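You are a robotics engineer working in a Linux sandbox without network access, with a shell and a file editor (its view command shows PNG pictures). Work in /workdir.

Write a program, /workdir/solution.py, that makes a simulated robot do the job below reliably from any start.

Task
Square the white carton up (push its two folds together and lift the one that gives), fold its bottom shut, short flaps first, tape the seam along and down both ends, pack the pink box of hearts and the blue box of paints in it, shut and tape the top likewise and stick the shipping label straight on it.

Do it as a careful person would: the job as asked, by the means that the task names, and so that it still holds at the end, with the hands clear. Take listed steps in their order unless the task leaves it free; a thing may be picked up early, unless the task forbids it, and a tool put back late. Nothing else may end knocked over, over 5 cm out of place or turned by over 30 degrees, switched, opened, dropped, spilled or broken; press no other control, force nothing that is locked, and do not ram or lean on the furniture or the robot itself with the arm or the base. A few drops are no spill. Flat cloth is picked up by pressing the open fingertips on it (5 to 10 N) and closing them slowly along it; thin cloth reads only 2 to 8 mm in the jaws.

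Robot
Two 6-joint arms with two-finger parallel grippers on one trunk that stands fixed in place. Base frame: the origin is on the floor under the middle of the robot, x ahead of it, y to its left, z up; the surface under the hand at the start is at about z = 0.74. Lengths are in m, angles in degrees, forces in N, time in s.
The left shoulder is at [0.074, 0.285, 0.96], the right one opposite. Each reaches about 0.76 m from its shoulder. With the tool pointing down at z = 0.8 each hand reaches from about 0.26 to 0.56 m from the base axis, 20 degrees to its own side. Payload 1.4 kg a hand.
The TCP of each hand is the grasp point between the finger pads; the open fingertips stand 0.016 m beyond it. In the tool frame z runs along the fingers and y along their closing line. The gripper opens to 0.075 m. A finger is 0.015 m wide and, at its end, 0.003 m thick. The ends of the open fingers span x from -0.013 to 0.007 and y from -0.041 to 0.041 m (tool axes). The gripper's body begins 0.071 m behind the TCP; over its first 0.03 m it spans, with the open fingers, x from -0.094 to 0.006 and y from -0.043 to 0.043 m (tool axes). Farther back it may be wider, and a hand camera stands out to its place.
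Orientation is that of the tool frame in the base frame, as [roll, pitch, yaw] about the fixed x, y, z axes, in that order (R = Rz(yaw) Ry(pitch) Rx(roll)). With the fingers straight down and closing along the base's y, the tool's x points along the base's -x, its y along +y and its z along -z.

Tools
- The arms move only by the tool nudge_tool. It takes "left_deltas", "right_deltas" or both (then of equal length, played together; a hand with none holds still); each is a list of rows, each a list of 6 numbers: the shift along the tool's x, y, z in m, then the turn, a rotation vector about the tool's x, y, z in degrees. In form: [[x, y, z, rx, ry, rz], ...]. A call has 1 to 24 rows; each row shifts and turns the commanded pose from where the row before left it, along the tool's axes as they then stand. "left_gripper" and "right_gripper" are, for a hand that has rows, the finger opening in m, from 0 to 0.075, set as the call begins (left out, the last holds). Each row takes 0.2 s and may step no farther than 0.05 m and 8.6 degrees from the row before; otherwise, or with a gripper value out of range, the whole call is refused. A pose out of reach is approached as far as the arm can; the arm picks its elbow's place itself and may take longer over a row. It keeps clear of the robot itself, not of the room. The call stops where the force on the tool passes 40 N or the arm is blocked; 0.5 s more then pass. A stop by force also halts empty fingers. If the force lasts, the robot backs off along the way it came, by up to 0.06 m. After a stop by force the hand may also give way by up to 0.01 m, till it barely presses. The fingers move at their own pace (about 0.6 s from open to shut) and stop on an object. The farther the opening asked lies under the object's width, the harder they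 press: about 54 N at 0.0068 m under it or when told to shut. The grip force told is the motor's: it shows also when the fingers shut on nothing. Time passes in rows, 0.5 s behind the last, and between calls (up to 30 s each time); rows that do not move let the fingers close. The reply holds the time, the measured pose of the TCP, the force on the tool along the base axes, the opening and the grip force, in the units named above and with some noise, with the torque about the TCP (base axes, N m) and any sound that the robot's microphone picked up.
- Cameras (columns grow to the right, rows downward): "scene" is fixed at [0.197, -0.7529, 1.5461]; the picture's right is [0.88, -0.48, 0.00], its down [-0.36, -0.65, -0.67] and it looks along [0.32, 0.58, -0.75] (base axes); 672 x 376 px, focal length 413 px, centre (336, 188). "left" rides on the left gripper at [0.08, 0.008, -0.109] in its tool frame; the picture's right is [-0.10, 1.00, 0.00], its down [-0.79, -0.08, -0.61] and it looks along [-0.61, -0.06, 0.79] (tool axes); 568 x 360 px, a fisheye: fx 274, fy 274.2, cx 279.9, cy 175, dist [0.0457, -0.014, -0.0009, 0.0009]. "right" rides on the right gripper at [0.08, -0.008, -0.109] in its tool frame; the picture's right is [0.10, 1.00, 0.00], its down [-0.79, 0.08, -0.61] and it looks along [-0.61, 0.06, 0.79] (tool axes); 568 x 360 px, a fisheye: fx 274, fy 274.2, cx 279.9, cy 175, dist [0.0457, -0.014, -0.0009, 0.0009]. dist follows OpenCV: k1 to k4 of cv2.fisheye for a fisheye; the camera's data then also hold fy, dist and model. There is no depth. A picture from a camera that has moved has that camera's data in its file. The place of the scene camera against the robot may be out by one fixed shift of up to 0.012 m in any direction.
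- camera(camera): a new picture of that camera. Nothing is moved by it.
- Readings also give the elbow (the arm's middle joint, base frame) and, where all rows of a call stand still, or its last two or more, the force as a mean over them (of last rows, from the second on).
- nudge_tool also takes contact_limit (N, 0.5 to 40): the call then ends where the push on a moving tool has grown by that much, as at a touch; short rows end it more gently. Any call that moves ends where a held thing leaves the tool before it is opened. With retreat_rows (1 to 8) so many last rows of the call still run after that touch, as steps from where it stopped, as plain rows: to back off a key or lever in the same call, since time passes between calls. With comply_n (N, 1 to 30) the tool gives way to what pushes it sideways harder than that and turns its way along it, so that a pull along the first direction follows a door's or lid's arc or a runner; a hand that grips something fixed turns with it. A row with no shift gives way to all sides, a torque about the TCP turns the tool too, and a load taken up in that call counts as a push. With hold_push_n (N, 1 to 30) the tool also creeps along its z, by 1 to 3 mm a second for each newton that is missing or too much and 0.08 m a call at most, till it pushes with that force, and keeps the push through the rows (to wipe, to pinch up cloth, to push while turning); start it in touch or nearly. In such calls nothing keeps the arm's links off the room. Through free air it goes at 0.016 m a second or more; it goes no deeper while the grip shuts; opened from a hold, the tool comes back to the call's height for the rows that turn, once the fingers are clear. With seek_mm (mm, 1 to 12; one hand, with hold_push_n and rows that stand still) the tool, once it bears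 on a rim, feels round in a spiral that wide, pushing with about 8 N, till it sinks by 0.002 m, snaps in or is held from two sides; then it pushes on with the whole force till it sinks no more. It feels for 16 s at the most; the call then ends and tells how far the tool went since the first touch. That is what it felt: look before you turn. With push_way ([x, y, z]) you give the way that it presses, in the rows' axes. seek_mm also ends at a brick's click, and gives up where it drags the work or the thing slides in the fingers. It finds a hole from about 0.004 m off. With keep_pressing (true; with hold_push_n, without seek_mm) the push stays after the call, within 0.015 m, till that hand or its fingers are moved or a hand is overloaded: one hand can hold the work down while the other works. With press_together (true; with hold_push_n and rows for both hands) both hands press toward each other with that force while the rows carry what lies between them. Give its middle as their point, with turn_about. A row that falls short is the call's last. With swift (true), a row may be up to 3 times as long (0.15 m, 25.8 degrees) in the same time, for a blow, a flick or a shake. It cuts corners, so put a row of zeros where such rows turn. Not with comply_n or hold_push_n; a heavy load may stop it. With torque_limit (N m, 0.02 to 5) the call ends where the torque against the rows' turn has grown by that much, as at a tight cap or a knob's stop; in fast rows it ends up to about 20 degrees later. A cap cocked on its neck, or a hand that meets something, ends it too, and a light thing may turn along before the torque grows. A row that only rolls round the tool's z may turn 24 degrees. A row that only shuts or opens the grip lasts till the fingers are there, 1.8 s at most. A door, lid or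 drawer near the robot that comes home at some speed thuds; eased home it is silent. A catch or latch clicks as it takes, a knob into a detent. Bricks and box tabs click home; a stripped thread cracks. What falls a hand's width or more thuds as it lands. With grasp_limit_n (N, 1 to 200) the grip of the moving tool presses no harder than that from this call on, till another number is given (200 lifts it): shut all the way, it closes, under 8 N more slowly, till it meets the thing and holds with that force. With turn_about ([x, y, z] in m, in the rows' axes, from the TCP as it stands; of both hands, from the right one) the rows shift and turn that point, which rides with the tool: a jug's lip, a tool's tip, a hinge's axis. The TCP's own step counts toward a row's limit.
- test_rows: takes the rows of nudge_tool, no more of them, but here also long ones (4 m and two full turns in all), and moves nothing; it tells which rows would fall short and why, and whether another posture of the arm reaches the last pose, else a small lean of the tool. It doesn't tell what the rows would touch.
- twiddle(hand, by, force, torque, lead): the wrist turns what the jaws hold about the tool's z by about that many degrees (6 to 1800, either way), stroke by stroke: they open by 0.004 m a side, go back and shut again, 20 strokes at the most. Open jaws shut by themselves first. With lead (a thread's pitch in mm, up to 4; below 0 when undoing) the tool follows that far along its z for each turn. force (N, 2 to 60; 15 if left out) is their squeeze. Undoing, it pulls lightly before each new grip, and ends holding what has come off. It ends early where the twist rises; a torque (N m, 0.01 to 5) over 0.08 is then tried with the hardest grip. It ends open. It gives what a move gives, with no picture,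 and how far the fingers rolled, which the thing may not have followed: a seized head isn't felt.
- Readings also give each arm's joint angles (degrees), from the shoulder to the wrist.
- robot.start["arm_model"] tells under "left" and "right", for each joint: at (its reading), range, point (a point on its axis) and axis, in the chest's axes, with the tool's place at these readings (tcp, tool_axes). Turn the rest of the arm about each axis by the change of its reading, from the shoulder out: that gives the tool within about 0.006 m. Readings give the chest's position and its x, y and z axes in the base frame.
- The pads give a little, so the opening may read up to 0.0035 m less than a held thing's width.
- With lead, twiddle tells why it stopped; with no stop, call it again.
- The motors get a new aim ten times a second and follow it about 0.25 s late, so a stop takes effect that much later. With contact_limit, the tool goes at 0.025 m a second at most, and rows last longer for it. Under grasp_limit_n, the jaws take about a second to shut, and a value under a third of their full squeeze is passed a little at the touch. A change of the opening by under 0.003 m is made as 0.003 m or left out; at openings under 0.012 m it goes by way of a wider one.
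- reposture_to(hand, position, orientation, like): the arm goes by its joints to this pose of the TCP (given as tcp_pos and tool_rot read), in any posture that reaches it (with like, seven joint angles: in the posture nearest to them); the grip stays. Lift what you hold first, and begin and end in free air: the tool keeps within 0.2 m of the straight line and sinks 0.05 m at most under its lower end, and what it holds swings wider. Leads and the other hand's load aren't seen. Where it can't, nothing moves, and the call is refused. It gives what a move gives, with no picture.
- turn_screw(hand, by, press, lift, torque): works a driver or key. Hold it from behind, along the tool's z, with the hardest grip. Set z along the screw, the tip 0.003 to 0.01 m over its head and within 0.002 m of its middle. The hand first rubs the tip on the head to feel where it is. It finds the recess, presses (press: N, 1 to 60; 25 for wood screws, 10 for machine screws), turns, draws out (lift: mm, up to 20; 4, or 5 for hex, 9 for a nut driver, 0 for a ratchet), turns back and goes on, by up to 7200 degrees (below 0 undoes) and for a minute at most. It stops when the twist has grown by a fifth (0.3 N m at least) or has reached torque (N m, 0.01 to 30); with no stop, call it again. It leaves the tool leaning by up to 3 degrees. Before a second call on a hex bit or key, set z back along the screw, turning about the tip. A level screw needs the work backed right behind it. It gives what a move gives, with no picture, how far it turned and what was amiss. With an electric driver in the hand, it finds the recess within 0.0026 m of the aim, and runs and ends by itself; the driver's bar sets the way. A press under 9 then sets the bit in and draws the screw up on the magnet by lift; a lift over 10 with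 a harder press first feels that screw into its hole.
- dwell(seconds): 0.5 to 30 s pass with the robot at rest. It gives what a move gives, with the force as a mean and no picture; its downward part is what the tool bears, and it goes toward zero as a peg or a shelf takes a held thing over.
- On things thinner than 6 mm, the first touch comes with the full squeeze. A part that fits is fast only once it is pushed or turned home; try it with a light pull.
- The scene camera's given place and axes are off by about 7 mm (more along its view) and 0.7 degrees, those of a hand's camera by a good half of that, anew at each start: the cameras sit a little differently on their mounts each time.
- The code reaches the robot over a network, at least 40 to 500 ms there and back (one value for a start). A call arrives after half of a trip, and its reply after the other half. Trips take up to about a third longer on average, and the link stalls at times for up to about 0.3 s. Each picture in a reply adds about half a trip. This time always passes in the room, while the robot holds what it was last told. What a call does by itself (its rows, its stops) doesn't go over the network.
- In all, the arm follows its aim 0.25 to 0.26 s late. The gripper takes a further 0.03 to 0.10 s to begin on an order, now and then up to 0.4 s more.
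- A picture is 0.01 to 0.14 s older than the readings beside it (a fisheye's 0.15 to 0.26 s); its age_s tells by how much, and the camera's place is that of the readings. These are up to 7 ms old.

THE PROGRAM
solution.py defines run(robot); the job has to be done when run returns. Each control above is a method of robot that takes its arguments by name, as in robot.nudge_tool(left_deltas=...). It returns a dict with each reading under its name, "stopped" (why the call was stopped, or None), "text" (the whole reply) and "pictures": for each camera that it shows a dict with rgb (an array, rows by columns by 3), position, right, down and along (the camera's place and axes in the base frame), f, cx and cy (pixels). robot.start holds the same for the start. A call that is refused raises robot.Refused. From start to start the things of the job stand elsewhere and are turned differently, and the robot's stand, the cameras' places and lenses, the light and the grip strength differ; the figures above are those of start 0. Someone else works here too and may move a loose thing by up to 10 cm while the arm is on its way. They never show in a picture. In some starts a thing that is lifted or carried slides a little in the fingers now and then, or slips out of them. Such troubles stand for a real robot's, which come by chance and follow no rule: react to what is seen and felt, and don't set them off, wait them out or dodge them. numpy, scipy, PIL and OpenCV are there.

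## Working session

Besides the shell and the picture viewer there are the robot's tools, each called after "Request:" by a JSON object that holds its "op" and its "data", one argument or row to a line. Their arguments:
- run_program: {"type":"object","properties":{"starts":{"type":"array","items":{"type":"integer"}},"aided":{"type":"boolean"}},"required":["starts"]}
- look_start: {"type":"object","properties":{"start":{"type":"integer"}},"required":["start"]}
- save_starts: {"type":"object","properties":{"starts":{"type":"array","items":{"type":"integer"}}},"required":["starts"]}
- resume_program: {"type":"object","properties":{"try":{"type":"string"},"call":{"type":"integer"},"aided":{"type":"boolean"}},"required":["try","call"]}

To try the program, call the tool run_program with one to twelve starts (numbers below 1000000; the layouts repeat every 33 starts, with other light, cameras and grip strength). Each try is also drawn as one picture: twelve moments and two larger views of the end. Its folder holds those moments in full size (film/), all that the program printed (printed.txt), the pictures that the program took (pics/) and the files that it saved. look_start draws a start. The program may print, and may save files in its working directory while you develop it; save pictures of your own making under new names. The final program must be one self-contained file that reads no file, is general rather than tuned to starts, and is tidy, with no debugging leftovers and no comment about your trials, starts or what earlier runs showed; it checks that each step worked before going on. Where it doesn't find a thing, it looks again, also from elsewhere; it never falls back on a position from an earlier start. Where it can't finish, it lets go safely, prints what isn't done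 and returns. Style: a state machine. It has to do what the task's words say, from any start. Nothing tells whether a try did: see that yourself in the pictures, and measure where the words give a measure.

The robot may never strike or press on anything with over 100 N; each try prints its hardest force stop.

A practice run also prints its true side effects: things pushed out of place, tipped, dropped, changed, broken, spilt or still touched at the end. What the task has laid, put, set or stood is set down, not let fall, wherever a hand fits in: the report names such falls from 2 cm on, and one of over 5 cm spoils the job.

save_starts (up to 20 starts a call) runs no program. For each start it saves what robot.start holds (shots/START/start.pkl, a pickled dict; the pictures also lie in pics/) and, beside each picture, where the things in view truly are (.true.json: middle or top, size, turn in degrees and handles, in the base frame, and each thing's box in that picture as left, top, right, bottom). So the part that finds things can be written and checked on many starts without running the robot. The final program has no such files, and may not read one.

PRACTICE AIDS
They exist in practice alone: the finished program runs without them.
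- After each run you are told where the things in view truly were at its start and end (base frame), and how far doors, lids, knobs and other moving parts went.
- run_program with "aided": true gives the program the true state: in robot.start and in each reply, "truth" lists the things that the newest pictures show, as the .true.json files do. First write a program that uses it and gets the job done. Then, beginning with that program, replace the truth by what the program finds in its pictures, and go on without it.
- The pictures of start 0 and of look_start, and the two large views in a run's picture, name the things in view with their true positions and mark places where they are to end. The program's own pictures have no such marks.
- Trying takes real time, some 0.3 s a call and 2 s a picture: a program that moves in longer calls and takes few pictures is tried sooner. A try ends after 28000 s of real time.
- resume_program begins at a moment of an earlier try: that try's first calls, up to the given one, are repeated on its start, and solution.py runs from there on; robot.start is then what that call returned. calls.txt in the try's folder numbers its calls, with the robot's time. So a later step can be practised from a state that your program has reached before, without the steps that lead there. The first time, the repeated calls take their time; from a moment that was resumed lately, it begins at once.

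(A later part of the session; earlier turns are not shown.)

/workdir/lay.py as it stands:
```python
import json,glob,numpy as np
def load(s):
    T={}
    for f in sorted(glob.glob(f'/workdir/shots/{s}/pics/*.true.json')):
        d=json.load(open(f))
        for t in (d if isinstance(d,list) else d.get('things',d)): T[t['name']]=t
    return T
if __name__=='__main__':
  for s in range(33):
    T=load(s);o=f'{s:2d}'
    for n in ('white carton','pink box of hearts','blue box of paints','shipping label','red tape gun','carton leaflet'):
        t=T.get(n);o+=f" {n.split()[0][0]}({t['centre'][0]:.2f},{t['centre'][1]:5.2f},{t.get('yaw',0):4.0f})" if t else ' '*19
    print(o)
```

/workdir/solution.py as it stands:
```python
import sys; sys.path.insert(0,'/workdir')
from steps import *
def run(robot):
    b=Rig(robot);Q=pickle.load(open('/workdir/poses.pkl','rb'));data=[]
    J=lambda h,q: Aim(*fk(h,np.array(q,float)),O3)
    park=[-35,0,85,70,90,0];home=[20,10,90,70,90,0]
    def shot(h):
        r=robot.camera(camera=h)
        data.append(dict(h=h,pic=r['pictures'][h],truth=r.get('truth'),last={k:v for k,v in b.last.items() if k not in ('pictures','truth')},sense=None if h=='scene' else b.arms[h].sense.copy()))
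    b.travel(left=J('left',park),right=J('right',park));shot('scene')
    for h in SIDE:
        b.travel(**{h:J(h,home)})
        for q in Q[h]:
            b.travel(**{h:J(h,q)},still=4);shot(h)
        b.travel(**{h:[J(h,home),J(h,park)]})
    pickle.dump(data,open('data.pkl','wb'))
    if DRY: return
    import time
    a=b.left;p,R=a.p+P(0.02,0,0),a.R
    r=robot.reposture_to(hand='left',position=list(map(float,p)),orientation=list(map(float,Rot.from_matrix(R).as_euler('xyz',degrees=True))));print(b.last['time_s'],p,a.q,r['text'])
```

```bash
cd /workdir && cat offl.py t3.py t5.py
```

```text
"offline: a rig and views from a run's data.pkl"
from prog import *
import pickle,time
np.set_printoptions(precision=3,suppress=True,linewidth=200)
class Fake:
    def __init__(s,start): s.start=start
    def camera(s,camera): return {'pictures':{camera:s.pic}}
def views57(start,idx=None):
    D=pickle.load(open(f'runs/057_start{start}/data.pkl','rb'));rb=Fake(pickle.load(open(f'shots/{start}/start.pkl','rb')));rig=Rig(rb);V=[]
    for i,d in enumerate(D):
        if idx is not None and i not in idx: continue
        for a in rig.arms.values(): a.read(d['last'])
        rb.pic=d['pic'];V.append(rig.look(d['h']))
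    return rig,V,D
from offl import *
from lay import load
rng=np.random.default_rng(0)
def tr(s):
    T={}
    for d in D: T.update({t['name']:t for t in d['truth']})
    return T
def draw(V,shapes,idx):
    ims=[]
    for i in idx:
        v=V[i];im=cv2.resize(v.rgb[...,::-1],None,fx=1.5,fy=1.5)
        for f in shapes:
            p=edge_points(f,np.ceil(norm(np.roll(f,-1,1)-f).ravel()/0.005).astype(int))[0]
            for u in v.project(p):
                if np.abs(u).max()<2000: cv2.circle(im,tuple(((u+0.5)*1.5-0.5).round().astype(int)),0,(0,200,0),-1)
        ims.append(cv2.resize(im,(852,540)))
    cv2.imwrite('v/m.png',np.vstack([np.hstack(ims[:2]),np.hstack(ims[2:4])]))
for s in(8,18,29):
    idx=[0,*(1+rng.choice(29,10,replace=False)),*(30+rng.choice(30,10,replace=False))]
    rig,V,D=views57(s,idx);pts=calibrate(rig,V);T=tr(s);t=time.time()
    c=T['white carton'];tp={'sheet':vec(*(c['centre']+0.07*heading(c['yaw']))[:2],c['yaw'])}
    for n,k in(('pink box','pink box of hearts'),('blue box','blue box of paints'),('label','shipping label')): tp[n]=vec(*T[k]['centre'][:2],T[k]['yaw']+90)
    g=T['red tape gun'];tp['gun']=vec(*(g['centre']+turn(Z,g['yaw'])@vec(-0.057,-0.016,0))[:2],g['yaw'])
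    F={'sheet':find_sheet(V,anywhere),'gun':find_gun(V,anywhere),'label':find_label(V,anywhere)}
    for n in BOXES: F[n]=find_box(n,V,lambda p:anywhere(p)&~near(F['gun'].state,0.17)(p))
    print(s,'%.1fs'%(time.time()-t),'edge',find_table_edge(V))
    for n,f in F.items(): print('  ',n,((f.state-tp[n])[:2]*1e3).round(1),'%.1f'%wrap(f.state[2]-tp[n][2],180 if 'box' in n else 360),'sup %.2f'%f.support,f.doubt*[1e3,1e3,1])
draw(V,[sheet_shape(F['sheet'].state),gun_shape(F['gun'].state),label_shape(0.815)(F['label'].state)]+[box_shape(n)(F[n].state) for n in BOXES],[0,3,12,15])
from lib import *
import sys
def skew(v): return np.array([[0,-v[2],v[1]],[v[2],0,-v[0]],[-v[1],v[0],0]])
def load(run):
    D,M,inl=pickle.load(open(f'runs/{run}/fit2.pkl','rb'));O=[]
    for d in D:
        h=d['h']
        if h=='scene': continue
        p=np.array(d['last'][h+'_tcp_pos']);R=rpy(d['last'][h+'_tool_rot']);q=ik(h,p,R)[0];_,_,Pn,A=fk(h,q,True);c=d['pic']['position']
        J=np.vstack([np.cross(A,c-Pn).T,A.T])
        # gravity torques: masses at the links
        ms=[(1,(Pn[1]+Pn[2])/2,1.2),(2,(Pn[2]+Pn[3])/2,1.0),(3,(Pn[3]+Pn[4])/2,0.45),(4,Pn[4]+R[:,2]*0.02,0.4),(5,p+R@[-0.035,0,-0.09],0.65)]
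        tau=np.array([sum(A[j]@np.cross(x-Pn[j],-Z*m*9.81) for k,x,m in ms if k>=j) for j in range(6)])
        O.append(dict(h=h,q=q,R=R,p=p,c=c,J=J,tau=tau,x=d['x'],sense=d['sense'],H=d['H'],Pn=Pn))
    return O
def cols(o,kinds):
    R,J=o['R'],o['J'];C={}
    for k in kinds:
        if k=='off':
            for j in range(6): C[f'off{j+1}']=J[:,j]*np.pi/180
        if k=='mount':
            for j in range(3): C['mp'+'xyz'[j]]=np.r_[R[:,j]*1e-3,0,0,0];C['mr'+'xyz'[j]]=np.r_[0,0,0,R[:,j]*np.pi/180]
        if k=='base':
            for j in range(3): e=np.eye(3)[j];C['bp'+'xyz'[j]]=np.r_[e*1e-3,0,0,0];C['br'+'xyz'[j]]=np.r_[np.cross(e,o['c']-o['Pn'][0]),e]*np.pi/180
        if k=='link':
            for j in range(3): C[f'bp{j}L']=np.r_[unit(o['Pn'][j+2]-o['Pn'][j+1])*1e-3,0,0,0]
        if k=='flex':
            for j in range(1,6): C[f'flex{j+1}']=J[:,j]*np.pi/180*o['tau'][j]
        if k=='sign':
            for j in range(1,6): C[f'sign{j+1}']=J[:,j]*np.pi/180*np.tanh(o['tau'][j]/0.05)
        if k=='sense':
            for j in range(6): C[f'sense{j+1}']=J[:,j]*np.pi/180*o['sense'][j]
        if k=='gain':
            for j in range(6): C[f'gain{j+1}']=J[:,j]*np.pi/180*(o['q'][j]-[30,20,100,40,90,0][j])/100
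        if k=='sin':
            for j in range(6): C[f'sin{j+1}']=J[:,j]*np.pi/180*np.sin(np.radians(o['q'][j]));C[f'cos{j+1}']=J[:,j]*np.pi/180*np.cos(np.radians(o['q'][j]))
    return C
def fit(O,kinds,show=False):
    nm=list(cols(O[0],kinds));n=len(nm);A=[];b=[];w=np.array([1/0.0007]*3+[1/np.radians(0.1)]*3)
    for o in O:
        a=np.zeros((6,2*n+7));k=n*(o['h']=='right');a[:,k:k+n]=np.array(list(cols(o,kinds).values())).T
        c=o['c']-[0.3,0,1];a[:3,-7:-4]=np.eye(3)*0.01;a[:3,-4:-1]=-skew(c)*0.02;a[3:,-4:-1]=np.eye(3)*0.02;a[:3,-1]=c*0.02
        A.append(a*w[:,None]);b.append(o['x']*w)
    A=np.vstack(A);b=np.concatenate(b);pr=np.array([{'mp':1/3,'mr':1/1,'bp':1/3,'br':1/0.5}.get(x[:2],0.2) for x in nm]*2+[100]*7)
    x=np.linalg.solve(A.T@A+np.diag(pr**2),A.T@b);r=(b-A@x).reshape(-1,6)/w
    print(kinds,'rms mm %.2f deg %.3f'%(r[:,:3].std()*1e3,np.degrees(r[:,3:].std())))
    if show:
        for k in(0,n): print('   ',' '.join(f'{a}={v:.2f}' for a,v in zip(nm,x[k:k+n])))
        print('   gauge',x[-7:].round(2))
    return r
if __name__=='__main__':
  for run in('057_start29','057_start18','057_start8'):
    O=load(run);print(run,np.array([o['tau'] for o in O]).std(0).round(2),np.array([o['tau'] for o in O]).mean(0).round(2))
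    for k in(['off','mount','flex','sense'],['off','mount','flex','sense','base'],['off','mount','flex','sense','gain'],['off','mount','flex','sense','link'],['off','mount','flex','sense','base','link','gain']): fit(O,k,len(k)>5 or k[-1]=='base')
```

```bash
cd /workdir && for r in 012 015 017 019; do echo "== $r"; cat runs/${r}_start18/solution.py; done; echo == exp; head -60 exp.py
```

```text
== 012
import sys; sys.path.insert(0,'/workdir')
from lib import *
import time
def run(robot):
    b=Bot(robot)
    c=P(0.378,-0.111,0.74);u=Rz(-94)[:,0];w=Rz(-94)[:,1];Z=P(0,0,1)
    RL=tool(-94,38,-90);RR=tool(86,20)
    print(ik('left',P(0.38,0,0.76),RL))
    def tipL(du,z): return (c+u*du+Z*z-RL@[-0.003,0,0.016],RL)
    def tipR(du,z,R=RR): return (c+u*du+Z*z-R@[-0.003,0,0.016],R)
    def rep(F): print(F,b.pose('left')[0],b.pose('right')[0],wrench(b,'left').round(1),wrench(b,'right').round(1),brief(b.last)[:18],brief(b.last)[55:100],b.last['stopped'])
    b.go(left=tipL(-0.125,0.06),right=tipR(0.265,0.08),grip={'left':0.0,'right':0.06},still=3,verbose=False)
    b.go(left=tipL(-0.115,0.0),right=tipR(0.262,0.003),still=3,step=0.02,verbose=False)
    for F in (0,3,8,14,20):
        b.go(left=loaded('left',tipL(-0.115,0.0),u*max(0,F-2)-Z*8),right=loaded('right',tipR(0.235,0.0),-u*F-Z*1),still=2,step=0.01,verbose=False)
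        rep(F)
    b.snap('left');b.snap('right')
    for z in (0.005,0.01,0.015,0.02,0.03,0.04,0.05):
        b.go(right=loaded('right',tipR(0.235,z),-u*F),still=3,step=0.01,verbose=False)
        rep(z)
        if truth(b.last)['white carton back wall']['now']<172: break
    b.snap('scene');b.snap('left');b.snap('right')
== 015
import sys; sys.path.insert(0,'/workdir')
from lib import *
def run(robot):
    b=Bot(robot,('013_start18',20))
    c=P(0.383,-0.085,0.74);u=Rz(-95)[:,0];w=Rz(-95)[:,1]
    RL=tool(-94,38,-90)
    L=lambda du,z: tip(c+u*du+Z*z,RL)
    g=0.045
    def vb(th,Ft=4,Fr=5,back=0):
        t=np.radians(th);tau=np.radians(min(45,90-th/2))
        bb=g*np.sin(tau)/np.sin(t);a=g*np.cos(tau)+bb*np.cos(t)
        C=P(0.102+0.14*np.cos(t),0.004+0.14*np.sin(t))
        m=C+(P(-a,0)-bb*P(np.cos(t),np.sin(t)))/2
        R=tool(85,np.degrees(tau),90)
        F=Ft*(-np.sin(t)*u+np.cos(t)*Z)-Fr*(np.cos(t)*u+np.sin(t)*Z)
        return loaded('right',tip(c+u*m[0]+Z*m[1]-back*R[:,2],R),F)
    b.go(right=[vb(45,0,0,0.07)],grip={'right':g},tag='pre')
    b.go(right=[vb(45,0,0,0.0)],step=0.015,tag='on')
    b.snap('scene')
    b.go(right=[vb(a) for a in range(50,91,5)],step=0.012,tag='90')
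    b.go(right=[vb(a,4,9) for a in range(95,111,5)],step=0.012,tag='110')
    b.snap('scene')
    b.go(left=[L(-0.12,0.02),L(-0.2,0.10),L(-0.30,0.22)],tag='away')
    for top in (125,135,143):
        b.go(right=[vb(a,4,8) for a in range(top-10,top+1,5)],step=0.01,tag=top)
    b.snap('scene')
    b.go(right=[vb(a,0,1) for a in range(140,85,-5)]+[vb(88,0,0,0.06)],step=0.012,tag='rel')
    b.dwell(2,'dw')
    b.snap('scene')
== 017
import sys; sys.path.insert(0,'/workdir')
from exp import *
def run(robot):
    b=Bot(robot)
    c,yaw=cpose(b);u=Rz(yaw)[:,0]
    m=c+0.07*u
    def at(p,z,az,F=0): return loaded('right',tip(P(p[0],p[1],z),tool(az,0)),-Z*F)
    b.go(right=at(m,0.80,0))
    b.go(right=at(m,0.752,0,7),step=0.015,tag='press')
    b.go(right=at(m,0.752,20,7),turn=4,tag='turn')
    b.go(right=at(m+[0.08,0.02,0],0.752,4,7),step=0.015,turn=4,tag='drag')
    b.go(right=at(m+[0.08,0.02,0],0.83,4),tag='up')
    c,yaw=cpose(b);u=Rz(yaw)[:,0]
    L,Rr=square(b,c,yaw)
    for a in (100,110,120,130):
        r=0.115;s,cs=np.sin(np.radians(a)),np.cos(np.radians(a))
        RL=tool(yaw,55,-90)
        b.go(left=loaded('left',tip(c-0.12*u,RL),-Z*5),right=Rr(0.10+r*cs,r*s),step=0.01,tag=a)
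    b.snap('scene')
    b.go(right=[Rr(0.08,0.12),Rr(0.15,0.13),Rr(0.2,0.2)],step=0.015,tag='rel')
    b.go(left=[L(-0.14,0.03),L(-0.2,0.12),L(-0.25,0.22)],tag='away')
    b.snap('scene')
== 019
import sys; sys.path.insert(0,'/workdir')
from exp import *
def run(robot):
    b=Bot(robot,('018_start18',28))
    c,yaw=cpose(b);u=Rz(yaw)[:,0];w=Rz(yaw)[:,1]
    m=np.array(truth(b.last)['white carton back wall']['centre'])
    R=tool(yaw+90-15,86,90)
    b.go(left=(m-0.15*w+Z*0.015,R),right=(P(0.30,-0.42,0.96),tool(20,15)))
    b.go(left=(m-0.05*w+Z*0.01,R),step=0.015,tag='in')
    print(b.grip(left=0.0,tag='grip'))
    c,yaw=cpose(b);C0=Rz(yaw);p0=c+Z*0.072
    pc,Rc=b.pose('left')
    gp=C0.T@(pc-p0);gR=C0.T@Rc
    def hand(p,C): return (p+C@gp,C@gR)
    UP=np.column_stack([[1,0,0],[0,0,-1],[0,1,0]])
    def mid(t): return C0@rv(t*logR(C0.T@UP))
    T=P(0.40,-0.02,0.86)
    b.go(left=hand(p0+Z*0.05,C0),step=0.02,tag='lift')
    b.snap('scene')
    b.go(left=[hand(P(0.46,-0.08,0.89),mid(0.33)),hand(P(0.42,-0.03,0.91),mid(0.66)),hand(T+Z*0.035,UP)],step=0.02,turn=6,tag='turned')
    b.snap('scene')
    for z in (0.02,0.01,0,-0.01):
        b.go(left=hand(T+Z*z,UP),step=0.01,tag=z)
    b.snap('scene')
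== exp
from lib import *
def mkvb(c,yaw,g=0.045):
    u=Rz(yaw)[:,0]
    def vb(th,Ft=4,Fr=5,back=0):
        t=np.radians(th);tau=np.radians(min(45,90-th/2))
        bb=g*np.sin(tau)/np.sin(t);a=g*np.cos(tau)+bb*np.cos(t)
        C=P(0.102+0.14*np.cos(t),0.004+0.14*np.sin(t))
        m=C+(P(-a,0)-bb*P(np.cos(t),np.sin(t)))/2
        R=tool(yaw+180,np.degrees(tau),90)
        F=Ft*(-np.sin(t)*u+np.cos(t)*Z)-Fr*(np.cos(t)*u+np.sin(t)*Z)
        return loaded('right',tip(c+u*m[0]+Z*m[1]-back*R[:,2],R),F)
    return vb
def cpose(b):
    t=truth(b.last)['white carton'];return P(t['centre'][0],t['centre'][1],0.74),t['yaw']
def theta(b):
    T=truth(b.last)
    return 180-T['white carton back wall']['now'] if 'white carton back wall' in T else T['white carton left wall']['now']
def square(b,c,yaw):
    u=Rz(yaw)[:,0]
    RL=tool(yaw,38,-90);RR=tool(yaw+180,20)
    L=lambda du,z: tip(c+u*du+Z*z,RL)
    Rr=lambda du,z: tip(c+u*du+Z*z,RR)
    b.go(left=L(-0.125,0.06),right=Rr(0.26,0.08),grip={'left':0.0,'right':0.06})
    b.go(left=L(-0.115,0.0),right=Rr(0.258,0.003),still=3,step=0.02,tag='down')
    for F in (3,10,22):
        b.go(left=loaded('left',L(-0.115,0.0),u*max(0,F-2)-Z*8),right=loaded('right',Rr(0.235,0.0),-u*F-Z*1),step=0.01,tag=F)
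    for z in (0.01,0.02,0.03,0.04,0.05,0.06):
        b.go(right=loaded('right',Rr(0.235,z),-u*F),step=0.01,tag=z)
        if theta(b)>8: break
    for a,F in ((25,16),(40,10),(55,5),(70,3),(85,2)):
        r=0.125;s,cs=np.sin(np.radians(a)),np.cos(np.radians(a))
        b.go(left=loaded('left',L(-0.12,0.0),-Z*8),right=loaded('right',Rr(0.085+r*cs+0.015,r*s),-(u*cs+Z*s)*F),step=0.01,tag=a)
    return L,Rr
def grasp_rev(G,al):
    a=np.radians(al);gx,gz=G[:,0],G[:,2]
    return frame(-gz*np.cos(a)+gx*np.sin(a),x=gx*np.cos(a)+gz*np.sin(a))
def gunframe(d,gam):
    g=np.radians(gam);gx=-Z*np.cos(g)-d*np.sin(g);gy=-d*np.cos(g)+Z*np.sin(g)
    return np.column_stack([gx,gy,np.cross(gx,gy)])
def jway(b,h,*poses,n=8):
    q0=ik(h,*b.cmd[h])[0];out=[]
    for p in poses:
        q1=ik(h,*p)[0] if isinstance(p,tuple) else np.asarray(p,float)
        out+=[fk(h,q0+(q1-q0)*i/n) for i in range(1,n+1)];q0=q1
    return out
def gun(b):
    t=truth(b.last).get('red tape gun');return t and (t['centre'],t['yaw'],t['tilt'],t.get('handles'))
RLR=grasp_rev(np.eye(3),20).T@P(0.219,-0.029,0)
CG=RLR*0.45
def gunat(p,d,gam,F=P(0,0,0),W=5.5):
    G=gunframe(d,gam);R=grasp_rev(G,20);pose=(p-R@RLR,R)
    q,m=ik('right',*pose)
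    Wr=np.r_[F+W*Z,np.cross(R@RLR,F)+np.cross(R@CG,W*Z)]
    return fk('right',q+np.degrees(jac('right',q).T@Wr/KP))
def roller(b):
    p,R=b.pose('right');return p+R@RLR
def arc(h,d,a,r,R,F=0,hand=None):
    a=np.radians(a);pose=tip(h+r*(np.sin(a)*d+np.cos(a)*Z),R)
    return loaded(hand,pose,F*(np.cos(a)*d-np.sin(a)*Z)) if F else pose
SH={'left':P(0.06,0.3,0.96),'right':P(0.06,-0.3,0.96)}
```

```bash
cd /workdir && cat runs/017_start18/printed.txt | cut -c1-260 | head -40; cat runs/019_start18/printed.txt | cut -c1-260 | head -30; cat lay.py; cat pr lp; ls runs/017_start18 runs/019_start18
```

```text
#2 press r[ 0.371 -0.181  0.751] F[ 0.2 -0.1 -6.7] BW=178 |[0.378, -0.111, 0.742] y-94 t0
#3 turn r[ 0.363 -0.184  0.752] F[ 0.8 -0.  -6.6] BW=178 |[0.377, -0.113, 0.742] y-92 t0
#4 drag r[ 0.435 -0.163  0.751] F[ 1.5 -0.1 -5.2] BW=178 |[0.457, -0.095, 0.742] y-102 t0
#5 up r[ 0.449 -0.159  0.821] F[ 0.5 -0.4  3.8] BW=178 |[0.457, -0.095, 0.742] y-103 t0
#7 down l[0.488 0.017 0.752] F[ 0.3 -0.8 -0.4] r[ 0.403 -0.349  0.749] F[ 0.6  0.6 -3.1] BW=178 |[0.457, -0.095, 0.742] y-103 t0
#8 3 l[0.483 0.021 0.74 ] F[-0.3 -1.2 -6.7] r[ 0.411 -0.316  0.748] F[ 0.6  1.6 -4.2] BW=178 |[0.46, -0.08, 0.742] y-102 t0
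#9 10 l[0.482 0.018 0.74 ] F[-1.7 -7.5 -6.8] r[ 0.412 -0.313  0.748] F[ 1.9  7.7 -3.4] BW=178 |[0.461, -0.078, 0.742] y-102 t0
#10 22 l[0.48  0.014 0.742] F[ -4.2 -18.5  -6.5] r[ 0.413 -0.309  0.748] F[ 4.1 18.7 -1.8] BW=178 |[0.461, -0.078, 0.742] y-102 t0
#11 0.01 r[ 0.413 -0.309  0.748] F[ 2.6 18.   4.4] BW=178 |[0.461, -0.078, 0.742] y-102 t0
#12 0.02 r[ 0.412 -0.309  0.757] F[ 2.2 17.9  5.3] BW=174 |[0.461, -0.079, 0.742] y-102 t0
#13 0.03 r[ 0.405 -0.307  0.765] F[ 2.6 17.6  5.5] BW=171 |[0.461, -0.079, 0.742] y-102 t0
#14 25 l[0.486 0.036 0.739] F[-0.3 -3.3 -9.3] r[ 0.397 -0.288  0.775] F[ 1.9 10.5  0.5] BW=167 |[0.464, -0.062, 0.742] y-103 t0
#15 40 l[0.486 0.037 0.739] F[-0.3 -3.4 -9.3] r[ 0.397 -0.285  0.799] F[1.  6.4 1.2] BW=167 |[0.463, -0.061, 0.749] y-103 t4
#16 55 l[0.486 0.037 0.739] F[-0.3 -3.4 -9.3] r[ 0.399 -0.281  0.822] F[1.  5.4 3.9] BW=169 |[0.462, -0.06, 0.757] y-104 t9
#17 70 l[0.486 0.037 0.739] F[-0.3 -3.4 -9.3] r[ 0.398 -0.275  0.839] F[2.  8.2 4.1] BW=169 |[0.462, -0.059, 0.762] y-104 t12
#18 85 l[0.486 0.037 0.739] F[-0.3 -3.4 -9.2] r[ 0.412 -0.237  0.857] F[ 1.4  6.4 -0.5] BW=127 |[0.47, -0.063, 0.742] y-99 t1
#19 100 l[0.489 0.037 0.742] F[ 2.9 -1.9  4.5] r[ 0.416 -0.214  0.87 ] F[  3.8   7.4 -10.6] BW=115 Bb=3 |[0.47, -0.064, 0.744] y-100 t1
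#20 110 l[0.488 0.036 0.743] F[ 2.8 -2.   3.4] r[ 0.421 -0.189  0.879] F[  5.4   7.  -18. ] BW=103 Bb=5 |[0.471, -0.065, 0.745] y-101 t2
#21 120 l[0.484 0.026 0.752] F[ 2.4 -1.3 -2.4] r[ 0.448 -0.121  0.864] F[ 2.7 -0.5 -9.5] BW=56 Lt=3 |[0.475, -0.091, 0.749] y-99 t4
#22 130 l[0.484 0.026 0.752] F[ 2.1 -1.4 -2.7] r[ 0.449 -0.115  0.851] F[ 2.4  0.7 -9.8] BW=45 Lt=3 |[0.476, -0.106, 0.753] y-98 t6
#24 rel r[ 0.409 -0.29   0.927] F[-0.5 -0.4  7.2] BW=97 |[0.475, -0.137, 0.742] y-100 t0
!! reach left -18.3 [  6.  67.  14. 105.  52.  -9.]
   >> ['left hand out of reach, approached as far as the arm can: row 6 (row 6: joint 4 at its end (1 is at the shoulder); short by 0.026 m and 0.0 degrees)']
#25 away l[0.504 0.102 0.858] F[-5.5 19.4 20.4] BW=97 |[0.475, -0.137, 0.742] y-100 t0
#30 in l[ 0.433 -0.152  0.902] F[ 2.1 -1.2 -1.1] BW=97 |[0.475, -0.137, 0.742] y-100 t0
#31 grip l[ 0.432 -0.152  0.897] F[ 2.1 -1.1 -0.4] BW=100 |[0.468, -0.137, 0.752] y-101 t4
[0.0026]
#32 lift l[ 0.432 -0.153  0.935] F[-0.1  0.2 -0. ] BW=100 |[0.468, -0.136, 0.791] y-101 t4
#34 turned l[0.424 0.065 0.93 ] F[-0.2 -0.8 -1.3] BW=98 Bb=-3 |[0.405, -0.085, 0.884] y2 t92
#36 0.02 l[0.419 0.068 0.917] F[ 0.8 -1.3 -2.4] BW=98 Bb=-3 Ft=2 |[0.399, -0.082, 0.869] y2 t91
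#37 0.01 l[0.42  0.066 0.914] F[ 1.8 -1.6 -5.8] BW=98 Bb=-4 Ft=2 |[0.4, -0.083, 0.866] y2 t91
#38 0 l[0.424 0.064 0.911] F[ 1.9 -1.7 -8.1] BW=98 Bb=-6 Ft=2 |[0.403, -0.084, 0.863] y2 t90
#39 -0.01 l[0.426 0.063 0.909] F[  2.3  -2.1 -10.8] BW=98 Bb=-6 Bt=-2 Ft=2 |[0.405, -0.085, 0.862] y2 t90
import json,glob,numpy as np
def load(s):
    T={}
    for f in sorted(glob.glob(f'/workdir/shots/{s}/pics/*.true.json')):
        d=json.load(open(f))
        for t in (d if isinstance(d,list) else d.get('things',d)): T[t['name']]=t
    return T
if __name__=='__main__':
  for s in range(33):
    T=load(s);o=f'{s:2d}'
    for n in ('white carton','pink box of hearts','blue box of paints','shipping label','red tape gun','carton leaflet'):
        t=T.get(n);o+=f" {n.split()[0][0]}({t['centre'][0]:.2f},{t['centre'][1]:5.2f},{t.get('yaw',0):4.0f})" if t else ' '*19
    print(o)
#!/bin/bash
# printed text of the last run (or run $3), lines $1..$2
d=${3:-$(ls runs | tail -1)}; sed -n "${1:-1},${2:-999}p" runs/$d/printed.txt | sed 's/  */ /g; s/np.int64//g; s/hand out of reach, approached as far as the arm can//' | cut -c1-200
#!/bin/bash
# montage of the last $1 pictures of the last run
d=$(ls runs | tail -1); n=$1; shift; python3 mont.py $(ls runs/$d/pics/*.png | tail -$n) "$@"
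runs/017_start18:
calls.txt
film
film.png
log.pkl
pics
printed.txt
solution.py

runs/019_start18:
calls.txt
film
film.png
log.pkl
pics
printed.txt
solution.py
```

View /workdir/runs/017_start18/film.png

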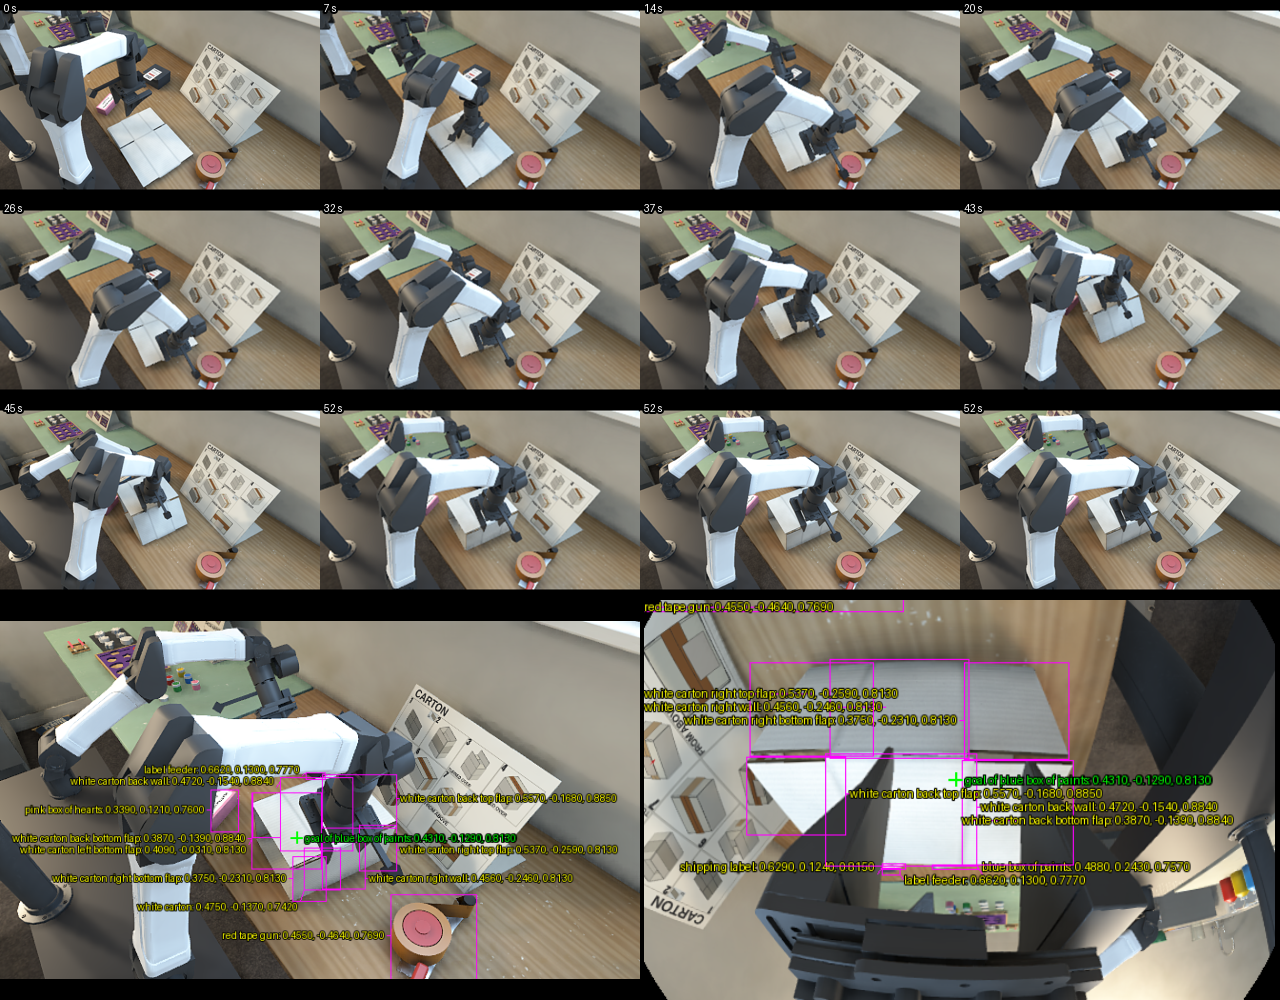

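```bash
cd /workdir && python3 lay.py; cat runs/015_start18/printed.txt | cut -c1-220; cat runs/018_start18/solution.py; cat runs/018_start18/printed.txt | cut -c1-200
```

```text
 0 w(0.34,-0.26, -59) p(0.34, 0.00, -50) b(0.34, 0.18, -81) s(0.55, 0.03,-111) r(0.40,-0.60,   9) c(0.74,-0.31, -87)
 1                    p(0.29, 0.05, -13) b(0.46, 0.10, 120) s(0.62, 0.12, -95) r(0.40,-0.44,   9)                   
 2 w(0.48,-0.19, -58) p(0.45, 0.04, 173) b(0.52, 0.23,-123) s(0.61,-0.00, -60)                                      
 3 w(0.43,-0.07, -90) p(0.47, 0.13,  26) b(0.41, 0.31, 157) s(0.59, 0.17, -90)                                      
 4 w(0.48,-0.10, -79) p(0.44, 0.10, -94) b(0.46, 0.26, -64) s(0.62, 0.24, -75) r(0.55,-0.42,  20)                   
 5 w(0.32,-0.07, -63) p(0.36, 0.11, 124) b(0.40, 0.27,-107) s(0.51, 0.17, -85) r(0.43,-0.41,  19) c(0.73,-0.17, -89)
 6 w(0.38,-0.18, -94) p(0.35, 0.01,-123) b(0.41, 0.20, 116) s(0.55, 0.01,-106)                                      
 7 w(0.37,-0.25, -64) p(0.43,-0.01,  98) b(0.42, 0.14,  21) s(0.61, 0.07,-114) r(0.45,-0.58,  31)                   
 8 w(0.48,-0.11, -86) p(0.48, 0.11,-106) b(0.49, 0.29,-135) s(0.64, 0.17, -90)                                      
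 9                    p(0.50, 0.27,  41) b(0.37, 0.25, -12) s(0.66, 0.24, -65)                                      
10                    p(0.48, 0.17, 110) b(0.44, 0.32,-134) s(0.70, 0.20, -57) r(0.56,-0.42,  -3)                   
11 w(0.35,-0.03, -75) p(0.33, 0.17, 158) b(0.41, 0.39,  32) s(0.54, 0.23, -62)                                      
12 w(0.44,-0.15, -89) p(0.43, 0.10, 147) b(0.35, 0.24, -14) s(0.58, 0.17, -76) r(0.49,-0.49,  14) c(0.73,-0.14, -74)
13 w(0.41,-0.13, -65) p(0.41, 0.05, 103) b(0.48, 0.18,  99) s(0.63, 0.05, -75)                                      
14 w(0.43,-0.04, -33) p(0.53, 0.22, -95) b(0.38, 0.25, -27) s(0.68, 0.17, -67)                                      
15                    p(0.51, 0.03,-106) b(0.45, 0.19, -60) s(0.70, 0.05, -66)                                      
16 w(0.48,-0.17, -90) p(0.49, 0.02,  84) b(0.35, 0.02, -22) s(0.64, 0.07, -90) r(0.51,-0.56,  10)                   
17                    p(0.48, 0.17,-114) b(0.72, 0.01,-170) s(0.65, 0.21, -67)                                      
18 w(0.38,-0.11, -94) p(0.34, 0.12, 117) b(0.49, 0.24, -82) s(0.63, 0.12, -79) r(0.46,-0.46,  21)                   
19 w(0.38,-0.12, -90) p(0.35, 0.06,  40) b(0.24, 0.16,   7) s(0.54, 0.12, -90)                                      
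20 w(0.52,-0.11, -90) p(0.47, 0.08,  75) b(0.46, 0.22, -33) s(0.71, 0.04, -97)                                      
21                    p(0.44, 0.10,-116) b(0.44, 0.30,  85) s(0.68, 0.15,-104)                                      
22 w(0.32,-0.07, -73) p(0.32, 0.13,  25) b(0.47, 0.17,-120) s(0.60, 0.08, -78)                                      
23 w(0.44,-0.30, -63) p(0.38,-0.03, 106) b(0.45, 0.18,-158) s(0.68,-0.02, -62)                                      
24 w(0.51,-0.17, -95) p(0.51, 0.02, -94) b(0.51, 0.17,  51) s(0.67, 0.07, -82)                                      
25 w(0.39,-0.21,-119) p(0.33,-0.01, -48) b(0.39, 0.13, 165) s(0.56, 0.12, -90) r(0.43,-0.57,   7)                   
26                    p(0.41, 0.06, 106) b(0.41, 0.25, -79) s(0.56, 0.27,-117)                                      
27 w(0.36,-0.22, -16) p(0.30, 0.04,  25) b(0.33, 0.19,   0) s(0.58, 0.06,-103) r(0.41,-0.49, -13) c(0.75,-0.26, -91)
28 w(0.39,-0.19, -82) p(0.50, 0.01, -82) b(0.44, 0.12,  -1) s(0.67, 0.07, -99) r(0.54,-0.52,   8)                   
29 w(0.47,-0.16, -83) p(0.40, 0.09, -93) b(0.45, 0.21, -84) s(0.65, 0.10, -94) r(0.49,-0.47,  12)                   
30 w(0.46,-0.14, -62) p(0.38, 0.11,-175) b(0.40, 0.30, -29) s(0.58, 0.17, -66) r(0.52,-0.46,  28)                   
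31 w(0.44,-0.15,-139) p(0.35, 0.04,  85) b(0.34, 0.17,-160) s(0.56, 0.11,-121)                                      
32 w(0.48,-0.17, -90) p(0.45,-0.01,  86) b(0.47, 0.15, 164) s(0.64, 0.07, -90)                                      
#21 pre r[ 0.367 -0.29   0.881] F[ 0.6 -0.   0.9] BW=137 |[0.383, -0.085, 0.742] y-95 t0
#22 on r[ 0.371 -0.274  0.832] F[  3.4  16.1 -11.7] BW=147 |[0.385, -0.079, 0.742] y-94 t0
#24 90 r[ 0.382 -0.157  0.9  ] F[  0.7   4.5 -12.2] BW=89 |[0.387, -0.073, 0.744] y-93 t1
#25 110 r[ 0.375 -0.131  0.857] F[-0.1 -0.5 -7.5] BW=45 |[0.383, -0.148, 0.742] y-95 t0
#27 away l[0.408 0.217 0.949] F[-0.  -0.3  1. ] BW=45 |[0.383, -0.148, 0.742] y-95 t0
#28 125 r[ 0.378 -0.126  0.852] F[  0.3   6.6 -16.5] BW=45 |[0.383, -0.148, 0.742] y-95 t0
#29 135 r[ 0.377 -0.123  0.848] F[  0.5   8.1 -20.8] BW=45 |[0.383, -0.148, 0.742] y-95 t0
#30 143 r[ 0.377 -0.122  0.845] F[  0.2   8.5 -25.5] BW=45 |[0.383, -0.148, 0.742] y-95 t0
#32 rel r[ 0.369 -0.215  0.901] F[-0.8 -1.1  0.9] BW=75 |[0.379, -0.182, 0.742] y-96 t0
#33 dw l[0.408 0.217 0.951] F[ 0.  -0.4  0.9] r[ 0.368 -0.215  0.902] F[-0.5 -1.   0.8] BW=76 |[0.379, -0.182, 0.742] y-96 t0
import sys; sys.path.insert(0,'/workdir')
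from exp import *
def run(robot):
    b=Bot(robot,('017_start18',24))
    c,yaw=cpose(b);u=Rz(yaw)[:,0];w=Rz(yaw)[:,1]
    m=np.array(truth(b.last)['white carton back wall']['centre'])
    R=tool(yaw+90,82,90)
    p,R0=b.cmd['left']
    b.go(left=[(p+[0,0.04,0.08],R0),(P(0.36,0.08,0.95),tool(-40,45,30)),(m-0.16*w+[0,0.03,0.04],tool(yaw+90,70,90))],right=[(P(0.40,-0.36,0.96),tool(40,15))]*3,grip={'left':0.075},tag='pre')
    b.go(left=(m-0.15*w+Z*0.012,R));b.fix(left=(m-0.15*w+Z*0.012,R),n=1,tag='pre2')
    b.snap('left','scene')
    pc,Rc=b.cmd['left']
    b.go(left=(pc+0.115*w-Z*0.012,Rc),step=0.015,tag='in')
    pc,Rc=b.cmd['left']
    b.go(left=(pc+Z*0.012,Rc),grip={'left':0.0},still=4,tag='grip');print(b.last['left_finger_gap'])
    b.snap('left','scene')
    pc,Rc=b.cmd['left']
    b.go(left=[(pc+Z*0.05,tool(yaw+90,65,90)),(P(0.45,-0.12,1.0),tool(10,30,90)),(P(0.45,-0.05,0.97),tool(45,0,90)),(P(0.45,-0.03,0.95),tool(90,0,90))],step=0.02,turn=6,tag='turned')
    b.snap('scene')
    for z in (0.93,0.92,0.91,0.90):
        b.go(left=(P(0.45,-0.03,z),tool(90,0,90)),step=0.01,tag=z)
    b.snap('scene')
#26 pre l[ 0.325 -0.096  0.916] F[ 0.6 -0.2  1.6] r[ 0.404 -0.354  0.94 ] F[-0.2 -0.2  2.4] BW=97 |[0.475, -0.137, 0.742] y-100 t0
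#28 pre2 l[ 0.34  -0.133  0.895] F[-1.1  0.3  0.9] BW=97 |[0.475, -0.137, 0.742] y-100 t0
#31 in l[ 0.449 -0.155  0.892] F[ 1.2 -0.3 -1.5] BW=98 |[0.48, -0.138, 0.742] y-97 t0
#32 grip l[ 0.449 -0.155  0.89 ] F[ 1.1 -0.3 -1.3] BW=101 Bb=6 Fb=2 |[0.486, -0.136, 0.749] y-97 t4
0.0339
!! reach left -44.6 [ 48.  65.  14.  98. 101. -10.]
   >> ['stopped in row 4 (left hand): the held thing left the tool; the commanded pose is now the measured one']
#35 turned l[ 0.45  -0.155  0.93 ] F[-0.1  0.1 -0.1] BW=97 Bb=-6 Ft=4 |[0.451, -0.145, 0.775] y-97 t17
!! reach left -27.7 [ 45.  68.  14.  95. 104.  27.]
   >> ["left hand out of reach, approached as far as the arm can: row 5 (row 5: the arm can't take that pose from this posture; short by 0.007 m and 8.0 degrees)"]
#37 0.93 l[ 0.461 -0.121  0.955] F[  44.2   23.1 -110.3] BW=86 Bb=-12 Ft=6 |[0.462, -0.179, 0.808] y-73 t28
!! reach left -23.8 [37. 69. 14. 98. 90. 37.]
#38 0.92 l[ 0.458 -0.106  0.929] F[  37.5   31.3 -107.2] BW=64 Bb=-12 Ft=5 Lt=2 |[0.475, -0.193, 0.798] y-72 t25
!! reach left -22.1 [37. 70. 14. 97. 90. 37.]
#39 0.91 l[ 0.466 -0.105  0.924] F[  35.4   30.1 -106.1] BW=60 Bb=-12 Ft=5 Lt=2 |[0.488, -0.2, 0.801] y-71 t26
!! reach left -20.4 [37. 71. 14. 96. 90. 37.]
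#40 0.9 l[ 0.475 -0.105  0.925] F[  34.6   27.2 -105.2] BW=60 Bb=-11 Ft=5 Lt=2 |[0.495, -0.202, 0.804] y-71 t27
```

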